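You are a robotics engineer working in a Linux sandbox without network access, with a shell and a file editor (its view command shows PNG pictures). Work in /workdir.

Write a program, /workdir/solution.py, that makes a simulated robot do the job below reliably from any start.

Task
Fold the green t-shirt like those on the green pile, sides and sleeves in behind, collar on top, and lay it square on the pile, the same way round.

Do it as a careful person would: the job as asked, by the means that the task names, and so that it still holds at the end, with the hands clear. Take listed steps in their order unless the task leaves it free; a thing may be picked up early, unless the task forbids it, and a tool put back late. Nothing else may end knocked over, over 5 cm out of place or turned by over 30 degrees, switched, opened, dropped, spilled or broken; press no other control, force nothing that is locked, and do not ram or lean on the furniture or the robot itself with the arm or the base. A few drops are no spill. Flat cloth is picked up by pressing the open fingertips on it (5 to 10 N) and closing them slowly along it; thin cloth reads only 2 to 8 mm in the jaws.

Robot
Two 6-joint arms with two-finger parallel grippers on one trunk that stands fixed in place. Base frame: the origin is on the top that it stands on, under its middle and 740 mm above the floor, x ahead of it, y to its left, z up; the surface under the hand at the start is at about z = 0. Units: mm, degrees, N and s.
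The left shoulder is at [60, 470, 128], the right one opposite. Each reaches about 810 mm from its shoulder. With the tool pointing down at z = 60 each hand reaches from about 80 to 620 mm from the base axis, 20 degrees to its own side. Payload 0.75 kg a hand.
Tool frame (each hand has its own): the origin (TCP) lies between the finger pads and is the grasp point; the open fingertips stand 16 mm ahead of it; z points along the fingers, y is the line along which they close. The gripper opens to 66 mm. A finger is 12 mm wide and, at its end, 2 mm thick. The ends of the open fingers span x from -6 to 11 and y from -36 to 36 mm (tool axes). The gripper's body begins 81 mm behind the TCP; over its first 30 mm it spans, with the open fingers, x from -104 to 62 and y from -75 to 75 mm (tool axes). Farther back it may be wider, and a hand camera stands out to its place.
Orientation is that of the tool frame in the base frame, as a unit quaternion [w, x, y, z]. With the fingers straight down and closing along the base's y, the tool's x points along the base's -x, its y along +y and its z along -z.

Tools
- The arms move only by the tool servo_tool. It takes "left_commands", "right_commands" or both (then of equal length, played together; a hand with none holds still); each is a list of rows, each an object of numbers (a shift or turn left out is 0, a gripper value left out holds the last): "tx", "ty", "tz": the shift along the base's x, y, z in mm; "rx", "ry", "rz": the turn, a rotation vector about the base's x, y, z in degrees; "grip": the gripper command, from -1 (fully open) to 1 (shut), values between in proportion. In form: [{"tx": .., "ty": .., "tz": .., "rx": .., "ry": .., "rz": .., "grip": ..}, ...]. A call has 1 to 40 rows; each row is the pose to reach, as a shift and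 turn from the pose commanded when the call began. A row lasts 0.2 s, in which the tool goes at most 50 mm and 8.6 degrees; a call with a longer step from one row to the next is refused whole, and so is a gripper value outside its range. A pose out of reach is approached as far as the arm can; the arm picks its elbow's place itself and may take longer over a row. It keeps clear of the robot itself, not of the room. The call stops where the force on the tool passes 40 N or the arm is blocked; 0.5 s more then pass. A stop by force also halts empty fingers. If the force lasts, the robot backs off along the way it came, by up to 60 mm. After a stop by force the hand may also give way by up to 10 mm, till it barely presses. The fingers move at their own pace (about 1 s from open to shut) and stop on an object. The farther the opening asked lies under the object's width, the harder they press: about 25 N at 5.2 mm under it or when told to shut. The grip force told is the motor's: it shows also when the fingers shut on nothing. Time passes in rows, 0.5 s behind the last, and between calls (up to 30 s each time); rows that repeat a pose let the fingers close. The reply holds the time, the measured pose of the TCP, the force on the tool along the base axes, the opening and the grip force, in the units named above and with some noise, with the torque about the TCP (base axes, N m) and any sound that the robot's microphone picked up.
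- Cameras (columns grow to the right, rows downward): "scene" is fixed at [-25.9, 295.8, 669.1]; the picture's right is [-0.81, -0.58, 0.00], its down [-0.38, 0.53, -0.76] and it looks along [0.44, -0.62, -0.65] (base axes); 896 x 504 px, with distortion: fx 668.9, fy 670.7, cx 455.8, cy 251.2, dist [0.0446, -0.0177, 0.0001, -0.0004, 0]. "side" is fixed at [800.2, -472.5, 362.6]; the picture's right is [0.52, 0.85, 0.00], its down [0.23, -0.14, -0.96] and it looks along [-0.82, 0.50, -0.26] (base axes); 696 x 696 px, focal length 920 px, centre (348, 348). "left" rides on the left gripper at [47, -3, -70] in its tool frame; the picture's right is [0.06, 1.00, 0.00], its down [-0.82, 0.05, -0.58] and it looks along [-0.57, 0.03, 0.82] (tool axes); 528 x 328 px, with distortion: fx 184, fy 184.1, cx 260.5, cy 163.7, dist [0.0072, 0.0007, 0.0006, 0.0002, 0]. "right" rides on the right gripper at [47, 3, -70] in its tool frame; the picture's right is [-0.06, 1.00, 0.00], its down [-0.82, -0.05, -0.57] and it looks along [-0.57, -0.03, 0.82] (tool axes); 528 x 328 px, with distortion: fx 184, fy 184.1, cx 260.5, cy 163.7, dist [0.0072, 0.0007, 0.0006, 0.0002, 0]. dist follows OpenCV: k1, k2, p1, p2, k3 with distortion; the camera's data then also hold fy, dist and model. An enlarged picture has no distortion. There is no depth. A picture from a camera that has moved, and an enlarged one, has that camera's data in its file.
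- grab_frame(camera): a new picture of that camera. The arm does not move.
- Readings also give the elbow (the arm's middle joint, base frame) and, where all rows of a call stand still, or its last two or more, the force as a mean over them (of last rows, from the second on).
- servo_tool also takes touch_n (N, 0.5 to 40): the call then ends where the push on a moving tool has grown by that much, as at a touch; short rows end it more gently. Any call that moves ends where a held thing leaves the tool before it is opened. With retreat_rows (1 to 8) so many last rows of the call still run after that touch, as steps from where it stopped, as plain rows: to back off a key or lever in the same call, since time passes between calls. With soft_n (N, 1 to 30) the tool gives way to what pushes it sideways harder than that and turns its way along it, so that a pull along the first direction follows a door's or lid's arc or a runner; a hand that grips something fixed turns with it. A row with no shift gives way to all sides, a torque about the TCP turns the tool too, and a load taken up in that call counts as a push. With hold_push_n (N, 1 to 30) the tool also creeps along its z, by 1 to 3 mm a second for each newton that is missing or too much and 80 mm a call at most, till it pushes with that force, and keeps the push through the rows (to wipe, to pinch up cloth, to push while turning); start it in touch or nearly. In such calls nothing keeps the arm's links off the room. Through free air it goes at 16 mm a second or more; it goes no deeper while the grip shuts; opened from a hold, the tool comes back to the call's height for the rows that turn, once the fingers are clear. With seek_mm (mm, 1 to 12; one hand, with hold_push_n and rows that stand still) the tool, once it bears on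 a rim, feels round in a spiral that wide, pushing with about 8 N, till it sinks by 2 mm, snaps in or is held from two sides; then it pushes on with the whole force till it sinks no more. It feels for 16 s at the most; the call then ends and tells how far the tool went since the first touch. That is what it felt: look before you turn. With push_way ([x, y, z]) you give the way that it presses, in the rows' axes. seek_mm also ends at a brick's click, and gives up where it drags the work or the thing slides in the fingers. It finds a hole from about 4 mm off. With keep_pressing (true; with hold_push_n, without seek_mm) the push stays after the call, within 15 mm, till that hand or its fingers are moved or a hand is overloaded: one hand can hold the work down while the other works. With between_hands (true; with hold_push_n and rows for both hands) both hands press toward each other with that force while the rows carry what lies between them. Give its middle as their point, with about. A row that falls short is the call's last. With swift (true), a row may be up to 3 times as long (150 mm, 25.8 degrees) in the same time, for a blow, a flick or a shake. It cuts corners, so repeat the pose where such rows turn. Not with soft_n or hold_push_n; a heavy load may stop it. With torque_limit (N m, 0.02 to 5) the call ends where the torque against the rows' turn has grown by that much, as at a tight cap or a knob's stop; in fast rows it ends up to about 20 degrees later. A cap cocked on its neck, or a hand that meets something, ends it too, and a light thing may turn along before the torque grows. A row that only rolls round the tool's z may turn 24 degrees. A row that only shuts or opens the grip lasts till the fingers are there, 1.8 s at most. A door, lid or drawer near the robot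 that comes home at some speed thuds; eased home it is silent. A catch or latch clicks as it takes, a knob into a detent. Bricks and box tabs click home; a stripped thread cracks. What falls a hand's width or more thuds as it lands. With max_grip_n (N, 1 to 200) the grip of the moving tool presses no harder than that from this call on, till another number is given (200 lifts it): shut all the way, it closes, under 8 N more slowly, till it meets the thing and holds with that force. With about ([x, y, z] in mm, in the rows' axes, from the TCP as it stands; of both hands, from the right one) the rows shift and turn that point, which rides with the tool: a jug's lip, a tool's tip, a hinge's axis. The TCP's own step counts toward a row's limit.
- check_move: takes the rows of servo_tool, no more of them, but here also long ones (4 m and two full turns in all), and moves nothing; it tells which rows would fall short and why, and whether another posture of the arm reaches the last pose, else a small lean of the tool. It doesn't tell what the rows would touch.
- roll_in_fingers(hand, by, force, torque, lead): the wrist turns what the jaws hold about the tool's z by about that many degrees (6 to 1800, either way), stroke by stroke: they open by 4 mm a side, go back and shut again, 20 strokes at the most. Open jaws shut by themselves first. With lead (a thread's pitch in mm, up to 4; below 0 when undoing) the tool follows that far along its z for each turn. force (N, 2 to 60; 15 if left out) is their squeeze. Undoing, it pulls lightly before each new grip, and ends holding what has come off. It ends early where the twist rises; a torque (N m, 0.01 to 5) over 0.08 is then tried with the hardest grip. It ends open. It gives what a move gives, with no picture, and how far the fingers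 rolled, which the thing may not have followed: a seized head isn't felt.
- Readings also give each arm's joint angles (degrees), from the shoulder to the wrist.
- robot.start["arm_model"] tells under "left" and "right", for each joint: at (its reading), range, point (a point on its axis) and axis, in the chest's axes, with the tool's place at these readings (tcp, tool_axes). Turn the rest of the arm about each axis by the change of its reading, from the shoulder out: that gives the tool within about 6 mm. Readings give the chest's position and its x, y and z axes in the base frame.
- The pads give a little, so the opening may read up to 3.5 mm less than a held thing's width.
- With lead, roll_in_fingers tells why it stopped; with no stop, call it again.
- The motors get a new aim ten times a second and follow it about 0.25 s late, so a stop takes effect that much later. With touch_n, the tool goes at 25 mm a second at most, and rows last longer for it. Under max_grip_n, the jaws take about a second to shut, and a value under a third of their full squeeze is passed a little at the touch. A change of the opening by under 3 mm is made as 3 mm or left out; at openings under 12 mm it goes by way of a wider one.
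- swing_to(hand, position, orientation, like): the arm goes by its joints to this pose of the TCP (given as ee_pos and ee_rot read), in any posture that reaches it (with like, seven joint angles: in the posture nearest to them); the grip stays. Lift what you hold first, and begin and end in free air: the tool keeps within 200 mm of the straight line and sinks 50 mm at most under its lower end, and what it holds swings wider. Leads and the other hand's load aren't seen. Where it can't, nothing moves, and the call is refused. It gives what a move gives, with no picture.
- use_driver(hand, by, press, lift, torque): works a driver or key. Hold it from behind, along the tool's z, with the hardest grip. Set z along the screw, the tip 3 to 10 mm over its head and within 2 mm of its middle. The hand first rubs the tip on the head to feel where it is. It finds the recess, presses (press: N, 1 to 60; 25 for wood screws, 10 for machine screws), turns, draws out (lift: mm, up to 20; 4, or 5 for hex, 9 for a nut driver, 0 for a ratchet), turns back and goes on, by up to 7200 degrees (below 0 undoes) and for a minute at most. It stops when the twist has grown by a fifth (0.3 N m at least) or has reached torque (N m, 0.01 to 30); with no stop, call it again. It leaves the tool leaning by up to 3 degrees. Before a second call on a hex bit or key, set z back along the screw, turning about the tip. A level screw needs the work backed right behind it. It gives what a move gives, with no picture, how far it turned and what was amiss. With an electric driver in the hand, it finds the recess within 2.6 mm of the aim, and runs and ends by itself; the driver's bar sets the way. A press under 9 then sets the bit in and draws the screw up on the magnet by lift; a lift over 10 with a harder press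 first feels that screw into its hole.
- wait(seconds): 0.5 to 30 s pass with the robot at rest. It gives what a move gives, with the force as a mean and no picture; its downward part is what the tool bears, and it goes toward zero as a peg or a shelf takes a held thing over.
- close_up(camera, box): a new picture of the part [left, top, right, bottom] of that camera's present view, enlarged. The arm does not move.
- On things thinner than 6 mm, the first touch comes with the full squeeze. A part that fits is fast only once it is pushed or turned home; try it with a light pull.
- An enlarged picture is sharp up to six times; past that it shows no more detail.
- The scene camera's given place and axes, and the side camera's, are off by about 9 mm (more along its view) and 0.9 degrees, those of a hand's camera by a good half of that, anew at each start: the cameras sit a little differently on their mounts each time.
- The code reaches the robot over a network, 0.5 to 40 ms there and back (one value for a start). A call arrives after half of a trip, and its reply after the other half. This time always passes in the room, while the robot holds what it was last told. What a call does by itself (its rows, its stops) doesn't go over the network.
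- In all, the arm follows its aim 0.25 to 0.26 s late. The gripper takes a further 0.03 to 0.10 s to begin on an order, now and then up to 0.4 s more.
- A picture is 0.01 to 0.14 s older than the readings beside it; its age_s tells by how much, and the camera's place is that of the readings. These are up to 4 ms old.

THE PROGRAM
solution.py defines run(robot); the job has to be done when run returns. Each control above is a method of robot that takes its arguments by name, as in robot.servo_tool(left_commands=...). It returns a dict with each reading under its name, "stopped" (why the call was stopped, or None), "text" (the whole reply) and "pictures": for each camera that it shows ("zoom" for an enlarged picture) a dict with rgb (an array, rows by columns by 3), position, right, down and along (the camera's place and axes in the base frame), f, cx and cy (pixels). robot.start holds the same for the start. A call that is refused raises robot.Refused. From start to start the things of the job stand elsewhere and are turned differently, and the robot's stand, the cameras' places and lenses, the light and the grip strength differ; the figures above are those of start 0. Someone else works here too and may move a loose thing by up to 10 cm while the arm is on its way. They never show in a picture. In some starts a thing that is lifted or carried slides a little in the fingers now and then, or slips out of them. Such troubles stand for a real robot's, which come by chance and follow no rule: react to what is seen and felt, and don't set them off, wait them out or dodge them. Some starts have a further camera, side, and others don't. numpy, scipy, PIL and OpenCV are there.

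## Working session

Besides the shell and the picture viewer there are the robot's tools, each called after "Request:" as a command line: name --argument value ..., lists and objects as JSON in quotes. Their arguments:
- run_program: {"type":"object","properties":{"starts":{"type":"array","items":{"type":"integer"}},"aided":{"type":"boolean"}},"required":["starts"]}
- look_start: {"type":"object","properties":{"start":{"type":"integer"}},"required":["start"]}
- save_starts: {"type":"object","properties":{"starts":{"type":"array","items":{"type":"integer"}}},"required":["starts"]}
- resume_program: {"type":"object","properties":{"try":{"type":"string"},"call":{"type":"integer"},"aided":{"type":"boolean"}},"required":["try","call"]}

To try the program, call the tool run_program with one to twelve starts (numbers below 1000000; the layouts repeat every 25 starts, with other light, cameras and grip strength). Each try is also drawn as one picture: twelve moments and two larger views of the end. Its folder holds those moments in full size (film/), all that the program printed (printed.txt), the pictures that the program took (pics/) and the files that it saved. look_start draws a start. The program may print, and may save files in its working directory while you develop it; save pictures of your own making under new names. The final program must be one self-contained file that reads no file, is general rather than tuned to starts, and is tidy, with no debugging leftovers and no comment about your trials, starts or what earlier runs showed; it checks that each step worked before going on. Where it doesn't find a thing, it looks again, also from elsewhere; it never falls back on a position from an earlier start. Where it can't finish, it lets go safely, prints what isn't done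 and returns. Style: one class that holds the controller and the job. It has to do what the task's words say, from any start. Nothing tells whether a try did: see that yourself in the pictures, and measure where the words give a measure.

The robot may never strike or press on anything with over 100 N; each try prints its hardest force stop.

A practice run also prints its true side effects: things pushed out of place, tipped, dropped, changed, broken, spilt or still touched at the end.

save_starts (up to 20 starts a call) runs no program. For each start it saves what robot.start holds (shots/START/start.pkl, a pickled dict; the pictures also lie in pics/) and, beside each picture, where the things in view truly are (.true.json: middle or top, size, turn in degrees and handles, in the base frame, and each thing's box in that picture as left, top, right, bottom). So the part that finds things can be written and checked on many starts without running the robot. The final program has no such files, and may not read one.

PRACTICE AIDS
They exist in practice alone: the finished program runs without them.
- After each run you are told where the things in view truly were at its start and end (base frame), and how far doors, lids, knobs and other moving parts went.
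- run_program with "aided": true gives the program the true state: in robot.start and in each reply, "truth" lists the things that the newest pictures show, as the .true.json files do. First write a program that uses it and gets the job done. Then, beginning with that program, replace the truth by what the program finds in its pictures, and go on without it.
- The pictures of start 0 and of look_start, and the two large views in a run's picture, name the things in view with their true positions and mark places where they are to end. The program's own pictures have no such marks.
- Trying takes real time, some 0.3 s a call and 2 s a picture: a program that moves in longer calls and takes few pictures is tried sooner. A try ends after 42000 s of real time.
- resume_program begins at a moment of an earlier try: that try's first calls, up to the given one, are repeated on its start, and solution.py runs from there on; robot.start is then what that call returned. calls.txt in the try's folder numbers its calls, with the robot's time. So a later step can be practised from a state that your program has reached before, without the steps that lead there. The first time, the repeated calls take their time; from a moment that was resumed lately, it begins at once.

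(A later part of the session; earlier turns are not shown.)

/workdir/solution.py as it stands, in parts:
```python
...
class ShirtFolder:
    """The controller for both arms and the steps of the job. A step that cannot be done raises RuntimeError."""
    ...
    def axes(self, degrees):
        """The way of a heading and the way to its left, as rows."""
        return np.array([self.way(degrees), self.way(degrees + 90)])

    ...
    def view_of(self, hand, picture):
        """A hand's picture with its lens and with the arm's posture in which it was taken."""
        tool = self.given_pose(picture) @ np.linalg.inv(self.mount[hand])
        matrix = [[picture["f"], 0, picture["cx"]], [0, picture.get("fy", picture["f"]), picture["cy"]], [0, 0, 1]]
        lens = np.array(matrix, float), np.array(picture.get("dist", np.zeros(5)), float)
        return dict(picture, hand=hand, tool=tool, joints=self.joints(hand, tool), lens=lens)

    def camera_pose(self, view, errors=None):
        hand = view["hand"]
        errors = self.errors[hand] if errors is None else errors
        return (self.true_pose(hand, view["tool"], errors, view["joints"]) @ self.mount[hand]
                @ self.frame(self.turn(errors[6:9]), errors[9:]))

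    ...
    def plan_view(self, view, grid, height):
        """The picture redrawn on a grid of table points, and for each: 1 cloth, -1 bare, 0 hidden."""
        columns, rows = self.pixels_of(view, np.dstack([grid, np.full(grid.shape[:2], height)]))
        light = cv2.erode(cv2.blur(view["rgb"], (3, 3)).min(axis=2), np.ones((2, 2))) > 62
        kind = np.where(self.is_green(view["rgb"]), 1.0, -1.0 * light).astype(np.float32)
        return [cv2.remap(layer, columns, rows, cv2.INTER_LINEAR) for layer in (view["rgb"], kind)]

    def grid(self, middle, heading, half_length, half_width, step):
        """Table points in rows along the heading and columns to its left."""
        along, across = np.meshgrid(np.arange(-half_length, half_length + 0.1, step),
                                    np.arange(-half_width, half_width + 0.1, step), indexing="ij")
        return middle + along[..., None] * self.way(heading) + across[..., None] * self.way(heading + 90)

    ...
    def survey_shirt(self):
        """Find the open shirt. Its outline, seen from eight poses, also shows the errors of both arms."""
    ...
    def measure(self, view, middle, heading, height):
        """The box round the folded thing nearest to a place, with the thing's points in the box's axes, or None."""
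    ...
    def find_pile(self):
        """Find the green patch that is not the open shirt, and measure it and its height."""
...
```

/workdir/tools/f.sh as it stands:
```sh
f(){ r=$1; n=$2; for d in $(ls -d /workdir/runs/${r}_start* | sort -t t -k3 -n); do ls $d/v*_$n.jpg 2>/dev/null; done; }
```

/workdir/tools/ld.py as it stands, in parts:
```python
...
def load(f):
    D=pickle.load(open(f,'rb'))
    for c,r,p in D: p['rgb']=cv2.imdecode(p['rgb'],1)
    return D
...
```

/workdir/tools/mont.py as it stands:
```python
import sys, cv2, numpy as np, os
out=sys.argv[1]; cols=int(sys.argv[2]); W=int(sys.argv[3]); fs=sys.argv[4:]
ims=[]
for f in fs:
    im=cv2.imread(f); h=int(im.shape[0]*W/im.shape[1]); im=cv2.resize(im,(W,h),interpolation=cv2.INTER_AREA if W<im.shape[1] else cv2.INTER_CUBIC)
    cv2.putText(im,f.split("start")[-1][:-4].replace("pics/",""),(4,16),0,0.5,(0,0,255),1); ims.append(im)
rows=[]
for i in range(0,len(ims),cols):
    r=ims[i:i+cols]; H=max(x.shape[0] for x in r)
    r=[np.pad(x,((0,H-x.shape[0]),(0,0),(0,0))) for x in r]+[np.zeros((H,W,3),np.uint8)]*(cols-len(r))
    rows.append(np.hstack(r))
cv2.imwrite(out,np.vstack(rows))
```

Request:
run_program --starts '[201,202,203,204,205,206,207,208,209,210,211,212]'

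```text
start 201: the program ran to its end; ended at 244 s after 154 calls; force stops 0; side effects: none; picture: runs/023_start201/film.png
truly, at the start (base frame, mm): green t-shirt middle [279.0, -100.0, 2.0], its own corners (two of the hem, then the upper outer ends) [[510.0, 67.0, 2.0], [511.0, -266.0, 2.0], [164.0, -352.0, 3.0], [164.0, 153.0, 3.0]], the middle of its top edge [76.0, -100.0, 2.0], 100% lying open; folded green t-shirt middle [374.0, 284.0, 31.0], turned 107.0 degrees; folded green t-shirt middle [372.0, 287.0, 10.0], turned 104.0 degrees
truly, at the end (base frame, mm): green t-shirt middle [384.0, 296.0, 52.0], its own corners (two of the hem, then the upper outer ends) [[301.0, 235.0, 55.0], [275.0, 308.0, 43.0], [370.0, 238.0, 54.0], [345.0, 338.0, 55.0]], the middle of its top edge [277.0, 269.0, 43.0], 28% lying open; folded green t-shirt middle [378.0, 293.0, 31.0], turned 105.0 degrees; folded green t-shirt middle [376.0, 288.0, 10.0], turned 103.0 degrees
The shirt lies folded on the pile.

start 202: the program ran to its end; ended at 244 s after 151 calls; force stops 0; side effects: none; picture: runs/023_start202/film.png
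truly, at the start (base frame, mm): green t-shirt middle [279.0, -100.0, 2.0], its own corners (two of the hem, then the upper outer ends) [[510.0, 67.0, 2.0], [510.0, -266.0, 2.0], [164.0, -352.0, 3.0], [164.0, 152.0, 3.0]], the middle of its top edge [76.0, -100.0, 2.0], 100% lying open; folded green t-shirt middle [247.0, 269.0, 31.0], turned 85.0 degrees; folded green t-shirt middle [249.0, 282.0, 10.0], turned 83.0 degrees
truly, at the end (base frame, mm): green t-shirt middle [260.0, 267.0, 54.0], its own corners (two of the hem, then the upper outer ends) [[160.0, 222.0, 45.0], [176.0, 286.0, 56.0], [259.0, 243.0, 46.0], [246.0, 290.0, 51.0]], the middle of its top edge [152.0, 283.0, 51.0], 27% lying open; folded green t-shirt middle [256.0, 279.0, 31.0], turned 81.0 degrees; folded green t-shirt middle [251.0, 277.0, 10.0], turned 82.0 degrees
The shirt lies folded on the pile.

start 203: the program ran to its end; ended at 231 s after 151 calls; force stops 0; side effects: none; picture: runs/023_start203/film.png
truly, at the start (base frame, mm): green t-shirt middle [279.0, -100.0, 2.0], its own corners (two of the hem, then the upper outer ends) [[510.0, 67.0, 2.0], [511.0, -266.0, 2.0], [164.0, -352.0, 3.0], [164.0, 153.0, 3.0]], the middle of its top edge [76.0, -100.0, 2.0], 100% lying open; folded green t-shirt middle [350.0, 247.0, 31.0], turned 94.0 degrees; folded green t-shirt middle [348.0, 253.0, 10.0], turned 92.0 degrees
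truly, at the end (base frame, mm): green t-shirt middle [351.0, 260.0, 54.0], its own corners (two of the hem, then the upper outer ends) [[249.0, 228.0, 51.0], [256.0, 282.0, 49.0], [327.0, 206.0, 58.0], [349.0, 305.0, 54.0]], the middle of its top edge [262.0, 276.0, 54.0], 25% lying open; folded green t-shirt middle [354.0, 250.0, 31.0], turned 91.0 degrees; folded green t-shirt middle [352.0, 252.0, 10.0], turned 90.0 degrees
The shirt lies folded on the pile.

start 204: the program ran to its end; ended at 239 s after 151 calls; force stops 0; side effects: none; picture: runs/023_start204/film.png
truly, at the start (base frame, mm): green t-shirt middle [279.0, -100.0, 2.0], its own corners (two of the hem, then the upper outer ends) [[510.0, 67.0, 2.0], [511.0, -266.0, 2.0], [164.0, -352.0, 3.0], [164.0, 153.0, 3.0]], the middle of its top edge [76.0, -100.0, 2.0], 100% lying open; folded green t-shirt middle [358.0, 368.0, 31.0], turned 90.0 degrees; folded green t-shirt middle [359.0, 377.0, 10.0], turned 88.0 degrees
truly, at the end (base frame, mm): green t-shirt middle [366.0, 370.0, 54.0], its own corners (two of the hem, then the upper outer ends) [[264.0, 333.0, 43.0], [273.0, 397.0, 45.0], [338.0, 325.0, 50.0], [350.0, 418.0, 55.0]], the middle of its top edge [259.0, 375.0, 50.0], 26% lying open; folded green t-shirt middle [358.0, 372.0, 31.0], turned 90.0 degrees
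The shirt lies folded on the pile.

start 205: the program ran to its end; ended at 244 s after 151 calls; force stops 0; side effects: none; picture: runs/023_start205/film.png
truly, at the start (base frame, mm): green t-shirt middle [279.0, -100.0, 2.0], its own corners (two of the hem, then the upper outer ends) [[510.0, 67.0, 2.0], [510.0, -266.0, 2.0], [164.0, -352.0, 3.0], [164.0, 152.0, 3.0]], the middle of its top edge [76.0, -100.0, 2.0], 100% lying open; folded green t-shirt middle [359.0, 378.0, 31.0], turned 93.0 degrees; folded green t-shirt middle [358.0, 385.0, 10.0], turned 91.0 degrees
truly, at the end (base frame, mm): green t-shirt middle [354.0, 387.0, 54.0], its own corners (two of the hem, then the upper outer ends) [[253.0, 353.0, 51.0], [256.0, 415.0, 47.0], [332.0, 328.0, 52.0], [344.0, 442.0, 56.0]], the middle of its top edge [249.0, 389.0, 46.0], 25% lying open; folded green t-shirt middle [350.0, 381.0, 31.0], turned 91.0 degrees; folded green t-shirt middle [347.0, 383.0, 10.0], turned 90.0 degrees
The shirt lies folded on the pile.

start 206: the program ran to its end; ended at 240 s after 154 calls; force stops 0; side effects: none; picture: runs/023_start206/film.png
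truly, at the start (base frame, mm): green t-shirt middle [279.0, -100.0, 2.0], its own corners (two of the hem, then the upper outer ends) [[510.0, 67.0, 2.0], [510.0, -266.0, 2.0], [164.0, -352.0, 3.0], [164.0, 152.0, 3.0]], the middle of its top edge [76.0, -100.0, 2.0], 100% lying open; folded green t-shirt middle [317.0, 309.0, 31.0], turned 115.0 degrees; folded green t-shirt middle [315.0, 319.0, 10.0], turned 113.0 degrees
truly, at the end (base frame, mm): green t-shirt middle [329.0, 328.0, 52.0], its own corners (two of the hem, then the upper outer ends) [[256.0, 243.0, 51.0], [218.0, 332.0, 44.0], [324.0, 288.0, 47.0], [302.0, 359.0, 52.0]], the middle of its top edge [231.0, 284.0, 43.0], 29% lying open; folded green t-shirt middle [324.0, 315.0, 31.0], turned 114.0 degrees; folded green t-shirt middle [323.0, 319.0, 10.0], turned 113.0 degrees
The shirt lies folded on the pile.

start 207: the program ran to its end; ended at 239 s after 151 calls; force stops 0; side effects: none; picture: runs/023_start207/film.png
truly, at the start (base frame, mm): green t-shirt middle [279.0, -100.0, 2.0], its own corners (two of the hem, then the upper outer ends) [[510.0, 67.0, 2.0], [510.0, -266.0, 2.0], [164.0, -352.0, 3.0], [164.0, 152.0, 3.0]], the middle of its top edge [76.0, -100.0, 2.0], 100% lying open; folded green t-shirt middle [357.0, 386.0, 31.0], turned 81.0 degrees; folded green t-shirt middle [360.0, 399.0, 10.0], turned 79.0 degrees
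truly, at the end (base frame, mm): green t-shirt middle [366.0, 385.0, 53.0], its own corners (two of the hem, then the upper outer ends) [[265.0, 373.0, 46.0], [295.0, 442.0, 48.0], [323.0, 338.0, 51.0], [367.0, 441.0, 55.0]], the middle of its top edge [263.0, 409.0, 43.0], 26% lying open; folded green t-shirt middle [360.0, 385.0, 31.0], turned 79.0 degrees
The shirt lies folded on the pile.

start 208: the program ran to its end; ended at 242 s after 154 calls; force stops 0; side effects: none; picture: runs/023_start208/film.png
truly, at the start (base frame, mm): green t-shirt middle [279.0, -100.0, 2.0], its own corners (two of the hem, then the upper outer ends) [[510.0, 67.0, 2.0], [510.0, -266.0, 2.0], [164.0, -352.0, 3.0], [164.0, 152.0, 3.0]], the middle of its top edge [76.0, -100.0, 2.0], 100% lying open; folded green t-shirt middle [349.0, 352.0, 31.0], turned 113.0 degrees; folded green t-shirt middle [346.0, 361.0, 10.0], turned 111.0 degrees
truly, at the end (base frame, mm): green t-shirt middle [355.0, 361.0, 54.0], its own corners (two of the hem, then the upper outer ends) [[284.0, 286.0, 45.0], [249.0, 356.0, 45.0], [361.0, 321.0, 47.0], [347.0, 388.0, 51.0]], the middle of its top edge [254.0, 329.0, 43.0], 28% lying open; folded green t-shirt middle [347.0, 357.0, 31.0], turned 113.0 degrees; folded green t-shirt middle [346.0, 360.0, 10.0], turned 112.0 degrees
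The shirt lies folded on the pile.

start 209: the program ran to its end; ended at 234 s after 154 calls; force stops 0; side effects: none; picture: runs/023_start209/film.png
truly, at the start (base frame, mm): green t-shirt middle [279.0, -100.0, 2.0], its own corners (two of the hem, then the upper outer ends) [[510.0, 67.0, 2.0], [510.0, -266.0, 2.0], [164.0, -352.0, 3.0], [164.0, 152.0, 3.0]], the middle of its top edge [76.0, -100.0, 2.0], 100% lying open; folded green t-shirt middle [271.0, 291.0, 31.0], turned 74.0 degrees; folded green t-shirt middle [276.0, 298.0, 10.0], turned 71.0 degrees
truly, at the end (base frame, mm): green t-shirt middle [279.0, 285.0, 54.0], its own corners (two of the hem, then the upper outer ends) [[175.0, 284.0, 44.0], [211.0, 358.0, 44.0], [256.0, 248.0, 49.0], [277.0, 326.0, 54.0]], the middle of its top edge [178.0, 323.0, 43.0], 27% lying open; folded green t-shirt middle [269.0, 292.0, 31.0], turned 74.0 degrees; folded green t-shirt middle [270.0, 291.0, 10.0], turned 71.0 degrees
The shirt lies folded on the pile.

start 210: the program ran to its end; ended at 242 s after 151 calls; force stops 0; side effects: none; picture: runs/023_start210/film.png
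truly, at the start (base frame, mm): green t-shirt middle [279.0, -100.0, 2.0], its own corners (two of the hem, then the upper outer ends) [[510.0, 67.0, 2.0], [510.0, -266.0, 2.0], [164.0, -352.0, 3.0], [164.0, 152.0, 3.0]], the middle of its top edge [76.0, -100.0, 2.0], 100% lying open; folded green t-shirt middle [384.0, 286.0, 31.0], turned 98.0 degrees; folded green t-shirt middle [382.0, 289.0, 10.0], turned 96.0 degrees
truly, at the end (base frame, mm): green t-shirt middle [396.0, 299.0, 54.0], its own corners (two of the hem, then the upper outer ends) [[304.0, 243.0, 44.0], [292.0, 331.0, 43.0], [385.0, 253.0, 48.0], [395.0, 329.0, 51.0]], the middle of its top edge [290.0, 295.0, 43.0], 28% lying open; folded green t-shirt middle [384.0, 294.0, 31.0], turned 98.0 degrees; folded green t-shirt middle [381.0, 289.0, 10.0], turned 97.0 degrees
The shirt lies folded on the pile.

start 211: the program ran to its end; ended at 240 s after 151 calls; force stops 0; side effects: none; picture: runs/023_start211/film.png
truly, at the start (base frame, mm): green t-shirt middle [279.0, -100.0, 2.0], its own corners (two of the hem, then the upper outer ends) [[510.0, 67.0, 2.0], [511.0, -266.0, 2.0], [164.0, -352.0, 3.0], [164.0, 153.0, 3.0]], the middle of its top edge [76.0, -100.0, 2.0], 100% lying open; folded green t-shirt middle [305.0, 345.0, 31.0], turned 92.0 degrees; folded green t-shirt middle [306.0, 352.0, 10.0], turned 90.0 degrees
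truly, at the end (base frame, mm): green t-shirt middle [317.0, 349.0, 53.0], its own corners (two of the hem, then the upper outer ends) [[226.0, 312.0, 47.0], [220.0, 375.0, 44.0], [293.0, 297.0, 51.0], [300.0, 398.0, 55.0]], the middle of its top edge [208.0, 339.0, 43.0], 27% lying open; folded green t-shirt middle [305.0, 345.0, 31.0], turned 93.0 degrees
The shirt lies folded on the pile.

start 212: the program ran to its end; ended at 237 s after 154 calls; force stops 0; side effects: none; picture: runs/023_start212/film.png
truly, at the start (base frame, mm): green t-shirt middle [279.0, -100.0, 2.0], its own corners (two of the hem, then the upper outer ends) [[510.0, 67.0, 2.0], [511.0, -266.0, 2.0], [164.0, -352.0, 3.0], [164.0, 153.0, 3.0]], the middle of its top edge [76.0, -100.0, 2.0], 100% lying open; folded green t-shirt middle [388.0, 244.0, 31.0], turned 103.0 degrees; folded green t-shirt middle [386.0, 246.0, 10.0], turned 100.0 degrees
truly, at the end (base frame, mm): green t-shirt middle [401.0, 259.0, 52.0], its own corners (two of the hem, then the upper outer ends) [[312.0, 191.0, 48.0], [292.0, 293.0, 45.0], [390.0, 219.0, 47.0], [390.0, 293.0, 51.0]], the middle of its top edge [292.0, 237.0, 43.0], 29% lying open; folded green t-shirt middle [391.0, 254.0, 31.0], turned 102.0 degrees; folded green t-shirt middle [390.0, 249.0, 10.0], turned 100.0 degrees
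The shirt lies folded on the pile.
```

```bash
cd /workdir && ls runs/023_start201 runs/023_start201/pics runs/023_start201/film | head -120; cat runs/023_start201/printed.txt; f=$(ls runs/023_start201/pics/*left.json | tail -1); cat $f; tail -8 runs/023_start201/calls.txt | cut -c1-200
```

```text
runs/023_start201:
calls.txt
film
film.png
pics
printed.txt
solution.py

runs/023_start201/film:
00_0s.png
01_23s.png
02_35s.png
03_57s.png
04_76s.png
05_91s.png
06_111s.png
07_128s.png
08_155s.png
09_189s.png
10_211s.png
11_244s.png

runs/023_start201/pics:
000_left.json
000_left.png
000_right.json
000_right.png
000_scene.json
000_scene.png
000_side.json
000_side.png
005_right.json
005_right.png
008_right.json
008_right.png
012_right.json
012_right.png
015_right.json
015_right.png
019_right.json
019_right.png
024_left.json
024_left.png
028_left.json
028_left.png
031_left.json
031_left.png
035_left.json
035_left.png
040_left.json
040_left.png
043_left.json
043_left.png
047_left.json
047_left.png
050_left.json
050_left.png
054_left.json
054_left.png
065_left.json
065_left.png
070_right.json
070_right.png
081_right.json
081_right.png
084_right.json
084_right.png
088_right.json
088_right.png
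089_left.json
089_left.png
092_right.json
092_right.png
093_left.json
093_left.png
109_right.json
109_right.png
118_right.json
118_right.png
123_left.json
123_left.png
135_left.json
135_left.png
138_right.json
138_right.png
141_right.json
141_right.png
142_left.json
142_left.png
168_left.json
168_left.png
181_left.json
181_left.png
The shirt lies folded on the pile.
{"position": [291.7, 250.4, 376.9], "right": [-0.2872, 0.955, 0.0739], "down": [0.8559, 0.2213, 0.4674], "along": [0.43, 0.1975, -0.881], "f": 184.0, "cx": 260.5, "cy": 163.7, "fy": 184.1, "dist": [0.0072, 0.0007, 0.0006, 0.0002, 0], "model": "radial", "age_s": 0.045}147 234.1 s servo_tool
148 235.7 s servo_tool
149 236.8 s servo_tool
150 238.2 s servo_tool
151 241.2 s servo_tool
152 242.2 s wait
153 242.2 s grab_frame
154 243.8 s servo_tool
```

Request:
save_starts --starts '[201,202,203,204,205,206,207,208,209,210,211,212]'

```text
shots/201: start.pkl, pics/000_scene.true.json, pics/000_right.true.json, pics/000_left.true.json, pics/000_side.true.json
shots/202: start.pkl, pics/000_scene.true.json, pics/000_right.true.json, pics/000_left.true.json, pics/000_side.true.json
shots/203: start.pkl, pics/000_scene.true.json, pics/000_right.true.json, pics/000_left.true.json, pics/000_side.true.json
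shots/204: start.pkl, pics/000_scene.true.json, pics/000_right.true.json, pics/000_left.true.json, pics/000_side.true.json
shots/205: start.pkl, pics/000_scene.true.json, pics/000_right.true.json, pics/000_left.true.json, pics/000_side.true.json
shots/206: start.pkl, pics/000_scene.true.json, pics/000_right.true.json, pics/000_left.true.json, pics/000_side.true.json
shots/207: start.pkl, pics/000_scene.true.json, pics/000_right.true.json, pics/000_left.true.json, pics/000_side.true.json
shots/208: start.pkl, pics/000_scene.true.json, pics/000_right.true.json, pics/000_left.true.json, pics/000_side.true.json
shots/209: start.pkl, pics/000_scene.true.json, pics/000_right.true.json, pics/000_left.true.json, pics/000_side.true.json
shots/210: start.pkl, pics/000_scene.true.json, pics/000_right.true.json, pics/000_left.true.json, pics/000_side.true.json
shots/211: start.pkl, pics/000_scene.true.json, pics/000_right.true.json, pics/000_left.true.json, pics/000_side.true.json
shots/212: start.pkl, pics/000_scene.true.json, pics/000_right.true.json, pics/000_left.true.json, pics/000_side.true.json
```

```bash
cd /workdir && cat > tools/judge.py <<'E'
# usage: judge.py RUN table ; table rows: start  homex homey  midx midy  neckx necky  pilex piley yaw
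import sys,glob,json,pickle,os,numpy as np,cv2
run_,tab=sys.argv[1:3]
exec(open('/workdir/solution.py').read())
class R: pass
def pic(p):
    d=json.load(open(p[:-4]+'.json')); d['rgb']=cv2.imread(p)[...,::-1].copy(); return d
os.makedirs('/workdir/view/j',exist_ok=True)
for row in np.loadtxt(tab,ndmin=2):
    n=int(row[0]); d=f'/workdir/runs/{run_}_start{n}'
    r=R(); r.start=pickle.load(open(f'/workdir/shots/{n}/start.pkl','rb'))
    P=[p for p in sorted(glob.glob(d+'/pics/*.png')) if '/000_' not in p]; it=iter(P)
    f=ShirtFolder(r); f.park=lambda *a:None; f.look_from=lambda h,p: f.view_of(h,pic(next(it)))
    f.survey_shirt(); f.find_pile()
    off=f.pile.middle-row[1:3]; c=row[7:9]; h=row[9]-90; A=f.axes(h)
    v=f.view_of('left',pic(P[-1])); b=f.measure(v,c,h,56)
    im=f.plan_view(v,f.grid(c+off,h+180,150,140,.5),56)[0].copy()
    cv2.rectangle(im,(280-189,300-229),(280+189,300+229),(255,80,0),1)
    cv2.imwrite(f'/workdir/view/j/start{n}.jpg',im[...,::-1])
    mid,neck=(row[3:5]-c)@A.T,(row[5:7]-c)@A.T
    print(n,'stack %.0fx%.0f (pile %.0fx%.0f) turn %4.1f'%(b.length,b.width,f.pile.length,f.pile.width,b.heading-h),'| true mid %3.0f %3.0f neck %4.0f %3.0f'%(*mid,*neck),'| pile moved %.0f'%np.linalg.norm(c-row[1:3]))
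E
cat > view/t023.txt <<'E'
201 374 284 384 296 277 269 378 293 105
202 247 269 260 267 152 283 256 279 81
203 350 247 351 260 262 276 354 250 91
204 358 368 366 370 259 375 358 372 90
205 359 378 354 387 249 389 350 381 91
206 317 309 329 328 231 284 324 315 114
207 357 386 366 385 263 409 360 385 79
208 349 352 355 361 254 329 347 357 113
209 271 291 279 285 178 323 269 292 74
210 384 286 396 299 290 295 384 294 98
211 305 345 317 349 208 339 305 345 93
212 388 244 401 259 292 237 391 254 102
E
python3 tools/judge.py 023 view/t023.txt && python3 tools/mont.py view/m.jpg 4 420 view/j/start20[1-9].jpg view/j/start21[0-2].jpg
```

```text
201 stack 224x183 (pile 224x177) turn  0.0 | true mid   7   1 neck -104   3 | pile moved 10
202 stack 224x195 (pile 225x179) turn  4.0 | true mid   6 -11 neck -103 -12 | pile moved 13
203 stack 210x184 (pile 220x177) turn -1.0 | true mid  -3  10 neck  -92  28 | pile moved 5
204 stack 218x191 (pile 224x175) turn  0.0 | true mid   8  -2 neck  -99   3 | pile moved 4
205 stack 218x181 (pile 224x177) turn  0.0 | true mid   4   6 neck -101  10 | pile moved 9
206 stack 224x199 (pile 220x177) turn -1.0 | true mid  10  10 neck  -98  10 | pile moved 9
207 stack 216x180 (pile 222x177) turn -1.5 | true mid   6   1 neck -100   5 | pile moved 3
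208 stack 222x197 (pile 224x180) turn  0.0 | true mid   9   1 neck  -97  11 | pile moved 5
209 stack 222x188 (pile 224x177) turn -1.5 | true mid  12  -4 neck  -96   5 | pile moved 2
210 stack 221x194 (pile 220x177) turn -0.5 | true mid  13   3 neck  -93  14 | pile moved 8
211 stack 226x189 (pile 226x178) turn  0.0 | true mid  12   3 neck  -97  -1 | pile moved 0
212 stack 224x197 (pile 224x178) turn -1.0 | true mid  11   3 neck -100   4 | pile moved 10
```

View /workdir/view/m.jpg

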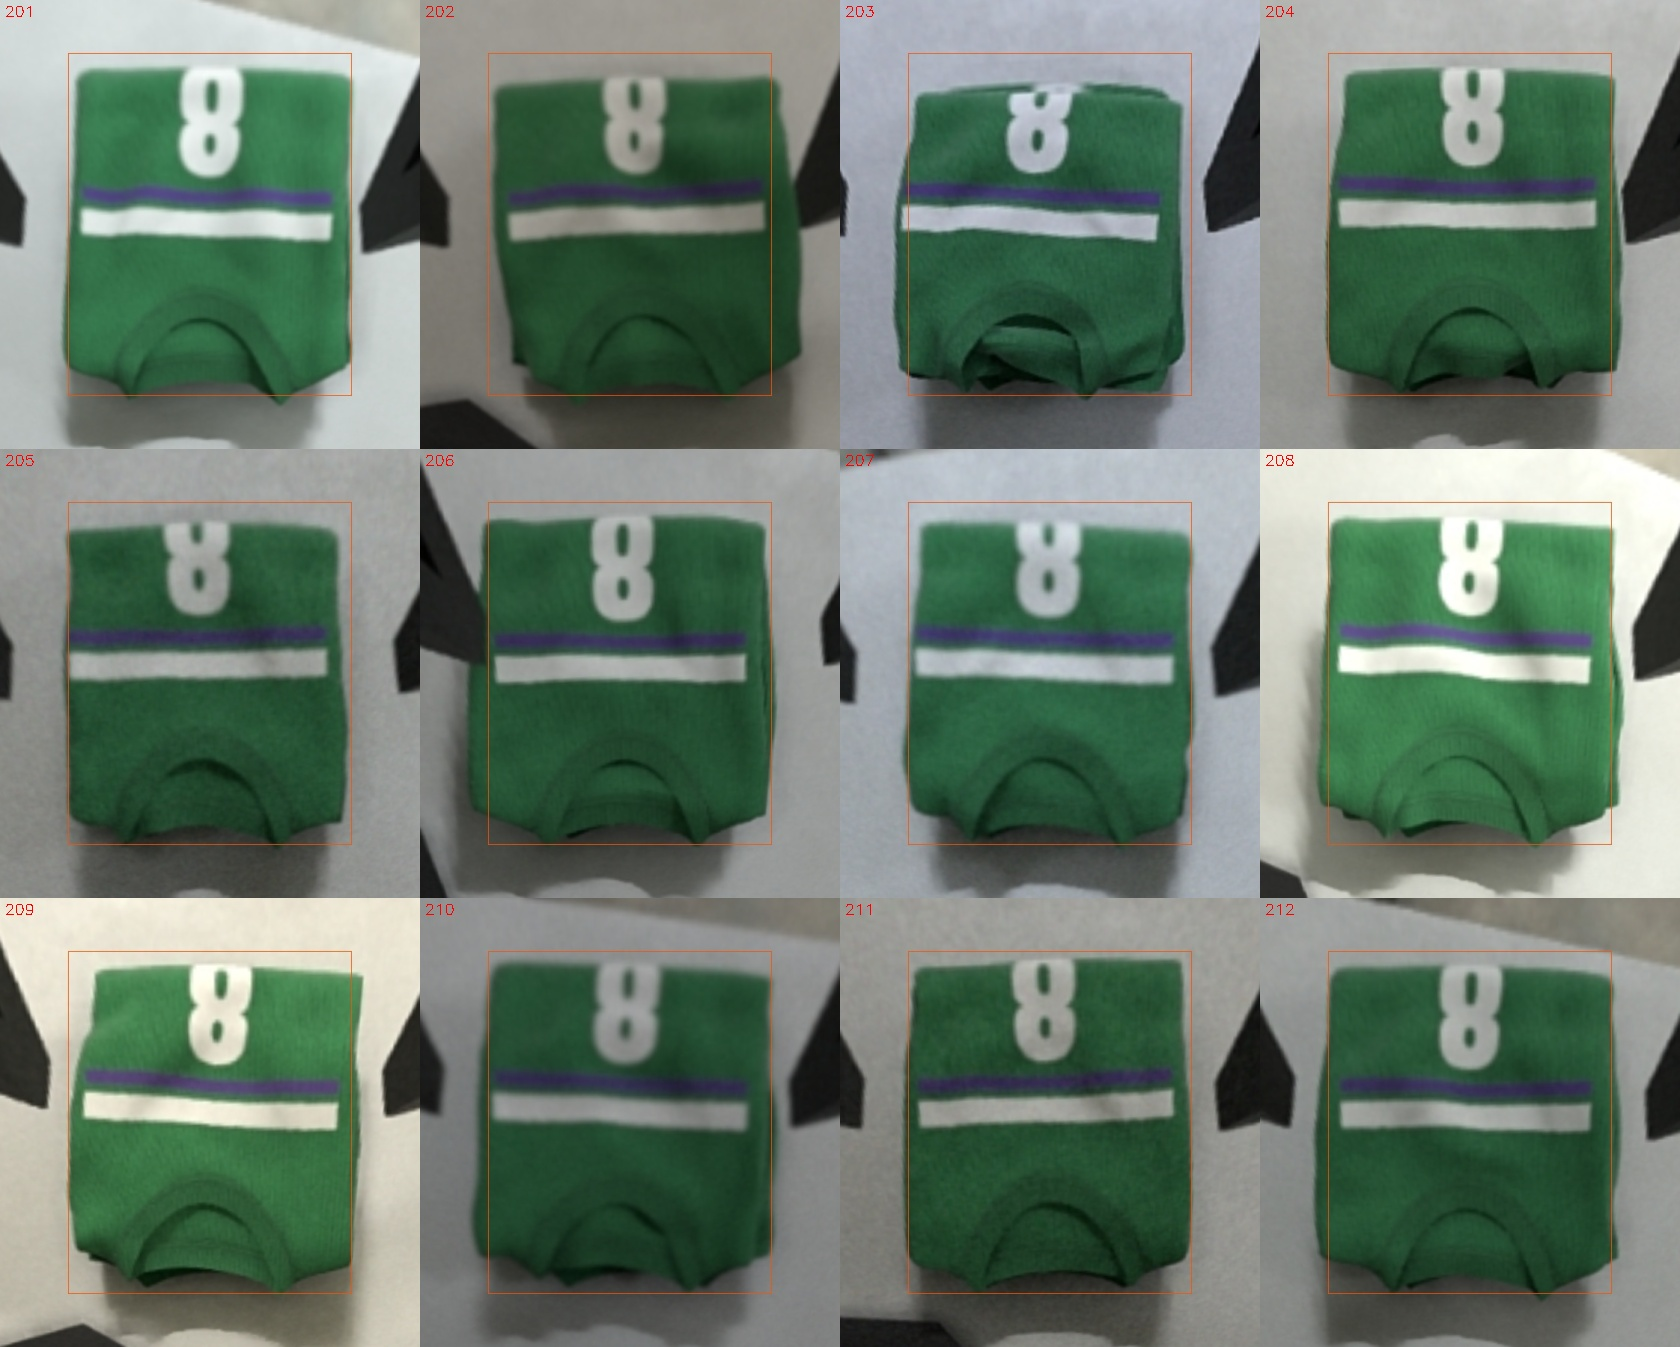

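```bash
cd /workdir && cat > tools/replay.py <<'E'
# usage: replay.py RUN start... : rectified overview pictures of an unaided try
import sys,glob,json,pickle,os,numpy as np,cv2
exec(open('/workdir/solution.py').read())
class R: pass
def pic(p):
    d=json.load(open(p[:-4]+'.json')); d['rgb']=cv2.imread(p)[...,::-1].copy(); return d
os.system('rm -rf /workdir/view/r; mkdir -p /workdir/view/r')
for n in map(int,sys.argv[2:]):
    d=f'/workdir/runs/{sys.argv[1]}_start{n}'
    r=R(); r.start=pickle.load(open(f'/workdir/shots/{n}/start.pkl','rb'))
    P=[p for p in sorted(glob.glob(d+'/pics/*.png')) if '/000_' not in p]; it=iter(P)
    f=ShirtFolder(r); f.park=lambda *a:None; f.look_from=lambda h,p: f.view_of(h,pic(next(it)))
    f.survey_shirt(); f.find_pile(); rest=list(it)[3:]
    print(n,'top',f.top,'pile',f.pile.middle,f.pile.heading)
    for p in rest[1:]:
        h=p.split('_')[-1][:-4]; v=f.view_of(h,pic(p)); c=f.camera_pose(v)
        if c[2,3]<250: continue
        z=7 if abs(c[2,3]-370)<15 and h=='right' else 12 if h=='right' else 32 if c[2,3]<362 else 56
        mid=c[:2,3]+[200 if z==7 else 90,0]; b=f.measure(v,mid,0,z)
        if b is None: continue
        print('  ',p[-13:],z,b.middle.round(),b.heading,round(b.length),round(b.width))
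        cv2.imwrite(f'/workdir/view/r/start{n}_{p.split("/")[-1][:3]}.jpg',f.plan_view(v,f.grid(b.middle,b.heading+180,250 if z==7 else 150,233 if z==7 else 140,.5),z)[0][...,::-1])
E
python3 tools/replay.py 023 203 202 && python3 tools/mont.py view/m.jpg 4 420 view/r/start203* view/r/start202*
```

```text
203 top 41.0 pile [352.6864918  250.26241069] 4.0
   081_right.png 7 [293. -89.] 1.5 457 171
   105_right.png 12 [177. -89.] 0.5 224 177
   116_right.png 12 [ 255. -116.] -9.5 221 178
   /120_left.png 32 [352. 250.] 4.5 219 176
   /132_left.png 56 [355. 144.] 8.0 204 163
   135_right.png 12 [ 254. -117.] -10.5 218 179
   /165_left.png 56 [352. 154.] 6.0 211 182
   /178_left.png 56 [349. 262.] -1.0 212 182
202 top 41.0 pile [248.18055762 273.15084046] -4.5
   081_right.png 7 [299. -89.] 0.5 453 186
   106_right.png 12 [193. -84.] -2.0 233 193
   115_right.png 12 [ 262. -132.] -4.5 227 195
   /120_left.png 56 [242. 274.] -5.5 210 166
   /131_left.png 56 [245. 147.] 9.5 207 165
   135_right.png 12 [ 263. -132.] -2.0 225 194
   /165_left.png 56 [244. 136.] 12.0 220 198
   /178_left.png 56 [246. 276.] -5.0 224 195
```

View /workdir/view/m.jpg

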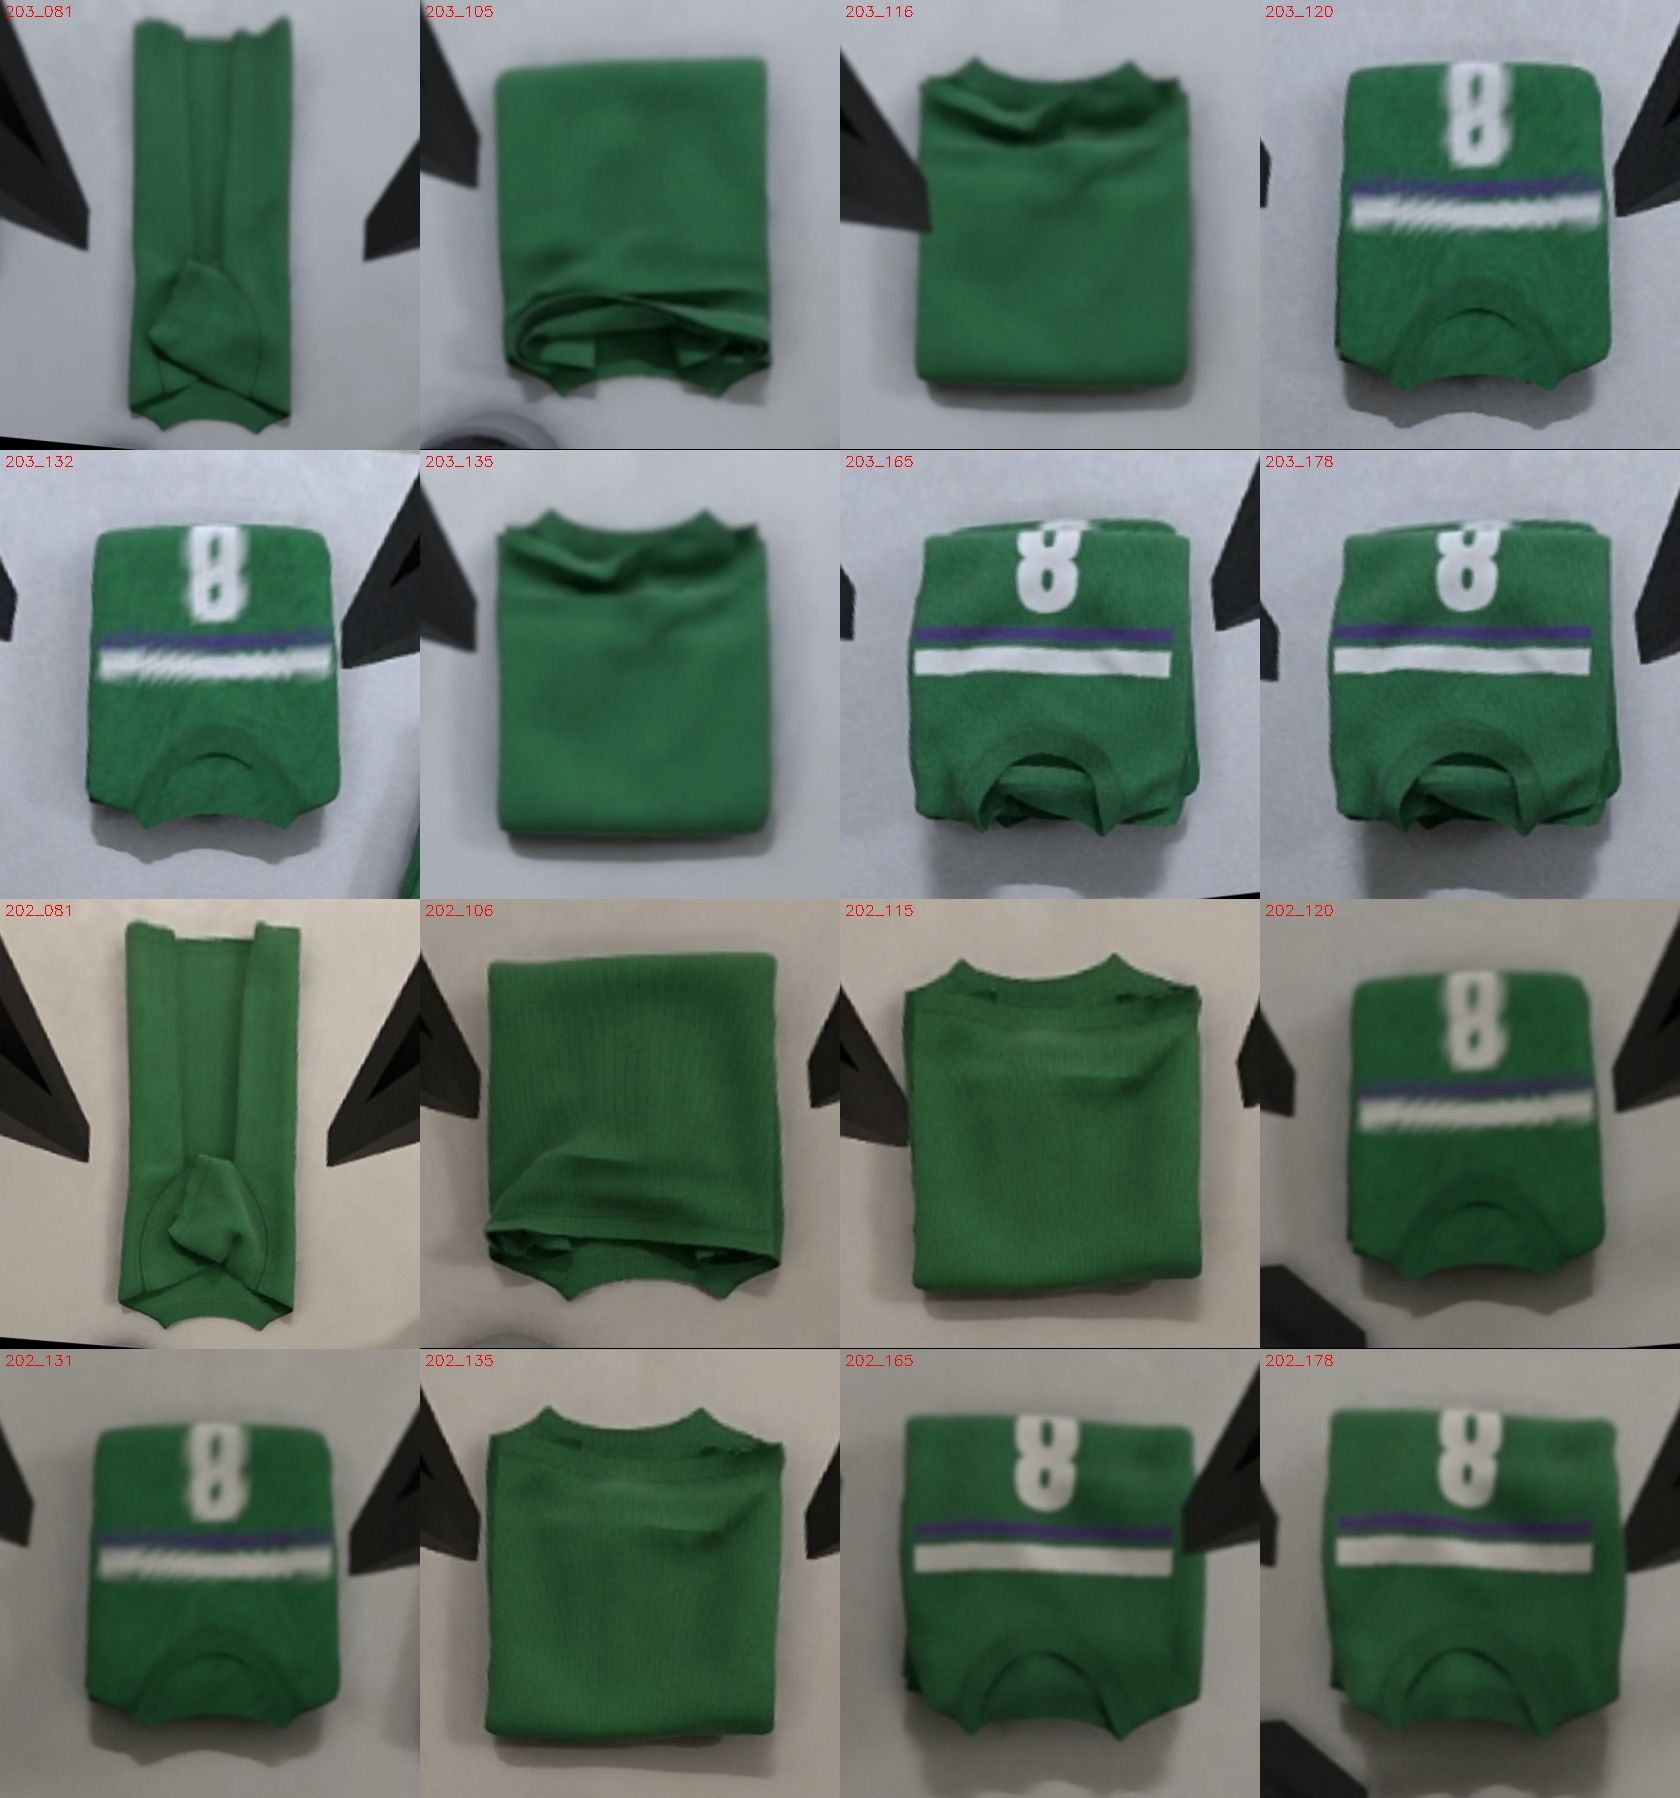

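```bash
cd /workdir && cat > tools/hx.py <<'E'
import sys,glob,re,pickle,numpy as np
np.set_printoptions(precision=1,suppress=True,linewidth=200)
num=lambda s:np.array([float(x) for x in re.findall(r'-?\d+\.?\d*',s)])
R=[]
for run in sys.argv[1:]:
  for d in sorted(glob.glob(f'/workdir/runs/{run}_start*')):
    L=open(d+'/log.txt').read().split('\n')
    if sum(l.startswith('STRIP') for l in L)!=1: continue
    i=[k for k,l in enumerate(L) if l.startswith('STRIP')][0]; j=[k for k,l in enumerate(L) if l.startswith('BOX H')][0]
    T=[l for l in L[j:] if l.startswith('  TRUTH H')][0]; t=num(T[9:]); c=t[:12].reshape(4,3); neck=t[12:15]
    T0=num([l for l in L[:i] if l.startswith('  TRUTH')][-1][9:]); c0=T0[:12].reshape(4,3)
    H={h:np.array([m.group(1).split()+m.group(2).split()+[m.group(3)] for l in L[i:j] for m in [re.match(r't=\S+ n=\d+ %s want \[(.*?)\] err \[(.*?)\] F .*? w (\S+)'%h,l)] if m],float) for h in 'lr'}
    H={h:v[v[:,12]<14] for h,v in H.items()}
    s=num([l for l in L if l.startswith('shirt')][0]); st=num(L[i][5:]); b=num(L[j][5:])
    pin=np.array([H[h][0,0]+H[h][0,6] for h in 'lr']); end=np.array([H[h][-1,0]+H[h][-1,6] for h in 'lr']); w=np.array([H[h][0,12] for h in 'lr'])
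    S2=num([l for l in L if l.startswith('BOX S2')][-1][6:])
    R.append([b[3],s[0]-279,st[3],(c0[:2,0]-pin).mean(),(c0[:2,0]-c[:2,0]-(pin-end)).mean(),w.mean(),c[:2,2].mean(),S2[3]])
    print(d[14:],'L %.0f -> %.0f'%(b[3],S2[3]),'dx %.0f'%(s[0]-279),'strip %.0f'%st[3],'hem0',c0[:2,0],'pin',pin,'w',w,'end',end,'hem',c[:2,0]-neck[0],'z',c[:2,2],'top',t[15])
R=np.array(R); np.set_printoptions(precision=2); print('L dx strip bite extra w z L2',R.mean(0),R.std(0),np.corrcoef(R.T)[0],sep='\n')
E
python3 tools/hx.py 020 021 022
```

```text
020_start100 L 227 -> 224 dx 2 strip 457 hem0 [509. 508.] pin [493.9 489.1] w [2.2 5.7] end [113.6 108.7] hem [11. -2.] z [15.  9.] top 36.0
020_start102 L 226 -> 222 dx 10 strip 452 hem0 [506. 509.] pin [497.4 498.6] w [2.5 2.9] end [116.  117.4] hem [ 9. -2.] z [19.  9.] top 36.0
020_start103 L 234 -> 228 dx 8 strip 454 hem0 [504. 503.] pin [495.7 498.4] w [2.9 2.5] end [111.  117.6] hem [11.  7.] z [ 6. 13.] top 42.0
020_start109 L 228 -> 222 dx 7 strip 458 hem0 [509. 505.] pin [495.7 496. ] w [2.8 2.3] end [113.3 114.9] hem [ 6. 15.] z [ 7. 17.] top 39.0
020_start111 L 237 -> 230 dx 2 strip 456 hem0 [508. 507.] pin [491.  495.7] w [2.  2.3] end [109.  113.9] hem [16. 17.] z [15. 10.] top 38.0
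020_start112 L 238 -> 232 dx 1 strip 456 hem0 [509. 505.] pin [492.  492.6] w [2.1 2.6] end [107.2 109.4] hem [18. 23.] z [13. 22.] top 36.0
020_start113 L 232 -> 224 dx 4 strip 458 hem0 [507. 505.] pin [493.3 495.7] w [2.7 3. ] end [109.8 112.8] hem [13. 16.] z [ 9. 19.] top 34.0
020_start114 L 230 -> 219 dx 6 strip 457 hem0 [507. 509.] pin [491.5 496. ] w [2.4 3.2] end [112.2 116.8] hem [9. 1.] z [ 9. 13.] top 38.0
020_start115 L 232 -> 220 dx 7 strip 449 hem0 [509. 505.] pin [495.3 499.8] w [2.4 2.4] end [112.7 118.6] hem [10. 35.] z [ 6. 26.] top 40.0
020_start118 L 228 -> 222 dx 7 strip 458 hem0 [509. 508.] pin [495.5 498.7] w [6.4 2.5] end [115.  117.1] hem [8. 7.] z [10. 13.] top 40.0
020_start120 L 233 -> 222 dx 1 strip 454 hem0 [507. 505.] pin [489.  493.6] w [2.2 2.3] end [103.7 109.3] hem [11. 17.] z [13. 30.] top 42.0
020_start121 L 234 -> 230 dx 3 strip 460 hem0 [509. 506.] pin [492.5 496.3] w [7.  8.6] end [106.1 112. ] hem [12. 18.] z [14. 16.] top 39.0
021_start125 L 244 -> 232 dx 3 strip 464 hem0 [511. 507.] pin [495.8 498.3] w [2.8 1.9] end [114.7 117.1] hem [17. 31.] z [18. 21.] top 38.0
021_start135 L 233 -> 224 dx 6 strip 467 hem0 [514. 505.] pin [496.6 501.4] w [6.4 2.5] end [112.  119.3] hem [ 3. 15.] z [19. 22.] top 37.0
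021_start137 L 236 -> 230 dx -2 strip 458 hem0 [505. 502.] pin [487.9 490.5] w [1.9 3. ] end [104.5 108.1] hem [12. 12.] z [5. 4.] top 34.0
021_start141 L 229 -> 227 dx 6 strip 458 hem0 [509. 504.] pin [494.3 496.6] w [6.4 2.5] end [115.1 118. ] hem [10. 12.] z [20. 19.] top 35.0
021_start143 L 234 -> 226 dx 7 strip 456 hem0 [508. 502.] pin [498.8 497.2] w [2. 6.] end [120.2 116.9] hem [19. 28.] z [ 7. 17.] top 35.0
021_start149 L 236 -> 226 dx -2 strip 460 hem0 [508. 508.] pin [489.9 491.2] w [6.2 2.2] end [109.2 109.6] hem [15. 27.] z [25. 28.] top 44.0
021_start150 L 233 -> 230 dx 4 strip 453 hem0 [509. 508.] pin [491.1 496.6] w [2.7 2.7] end [109.6 116.4] hem [11. 23.] z [7. 8.] top 33.0
021_start160 L 235 -> 231 dx 6 strip 463 hem0 [513. 506.] pin [494.2 498.5] w [2.7 3. ] end [111.3 116.5] hem [22. 12.] z [24. 13.] top 39.0
021_start162 L 231 -> 225 dx -0 strip 459 hem0 [511. 510.] pin [491.7 491.7] w [2.5 2.5] end [111.5 112.5] hem [15. 11.] z [9. 7.] top 38.0
021_start166 L 231 -> 224 dx 8 strip 453 hem0 [505. 503.] pin [494.7 499.5] w [2.9 2.6] end [116.6 121.5] hem [ 8. 22.] z [12. 21.] top 39.0
021_start168 L 233 -> 225 dx 6 strip 462 hem0 [503. 510.] pin [495.  495.3] w [5.4 3. ] end [115.6 116.4] hem [22.  5.] z [ 5. 10.] top 36.0
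021_start174 L 232 -> 230 dx -2 strip 466 hem0 [506. 508.] pin [488.5 487.5] w [2.7 2.4] end [109.7 108.8] hem [21. 26.] z [ 7. 22.] top 38.0
022_start180 L 238 -> 226 dx 8 strip 463 hem0 [501. 506.] pin [500.5 499.2] w [1.9 2.2] end [121.3 120.2] hem [37. 14.] z [24. 17.] top 37.0
022_start181 L 236 -> 229 dx 8 strip 458 hem0 [508. 499.] pin [497.5 498.5] w [2.5 2.4] end [118.4 120.2] hem [20. 42.] z [ 7. 20.] top 33.0
022_start184 L 236 -> 228 dx 6 strip 455 hem0 [511. 507.] pin [496.5 496.8] w [2.5 2.6] end [115.7 119.5] hem [19. 19.] z [19. 22.] top 38.0
022_start188 L 230 -> 224 dx 4 strip 454 hem0 [506. 506.] pin [486.5 491.8] w [3.1 3.1] end [108.7 112.6] hem [ 6. 16.] z [15.  7.] top 37.0
022_start197 L 240 -> 233 dx 2 strip 454 hem0 [504. 509.] pin [488.  494.1] w [3.3 2.2] end [110.5 116.1] hem [34. 39.] z [11. 37.] top 45.0
L dx strip bite extra w z L2
[233.35   4.36 457.66  12.32  29.31   3.15  14.86 226.3 ]
[3.93 3.27 4.2  3.86 8.06 1.16 5.23 3.73]
[ 1.   -0.27  0.26 -0.05 -0.61 -0.21  0.39  0.72]
```

```bash
cd /workdir && python3 tools/replay.py 023 201 203 204 205 206 207 208 209 210 211 212 | grep -v left > /tmp/o.txt; cat /tmp/o.txt | awk '/top/{printf "\n%s: ",$1} !/top/{printf "%sx%s ",$(NF-1),$NF}'; . tools/f.sh; python3 tools/mont.py view/h.jpg 6 290 $(f 021 H_top) $(for n in 201 203 204 205 206 207 208 209 210 211 212; do ls view/r/start${n}_* | sed -n 2p; done)
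```

```text
201: 451x181 230x183 228x187 226x186 
203: 457x171 224x177 221x178 218x179 
204: 461x177 236x185 229x184 228x184 
205: 468x175 236x180 228x182 227x182 
206: 464x183 232x191 229x191 227x191 
207: 462x173 234x182 228x183 228x184 
208: 456x185 231x196 227x196 225x198 
209: 458x177 233x179 224x183 222x181 
210: 458x183 237x191 227x191 229x193 
211: 458x179 237x185 230x185 230x185 
212: 461x186 238x191 234x193 232x193 
```

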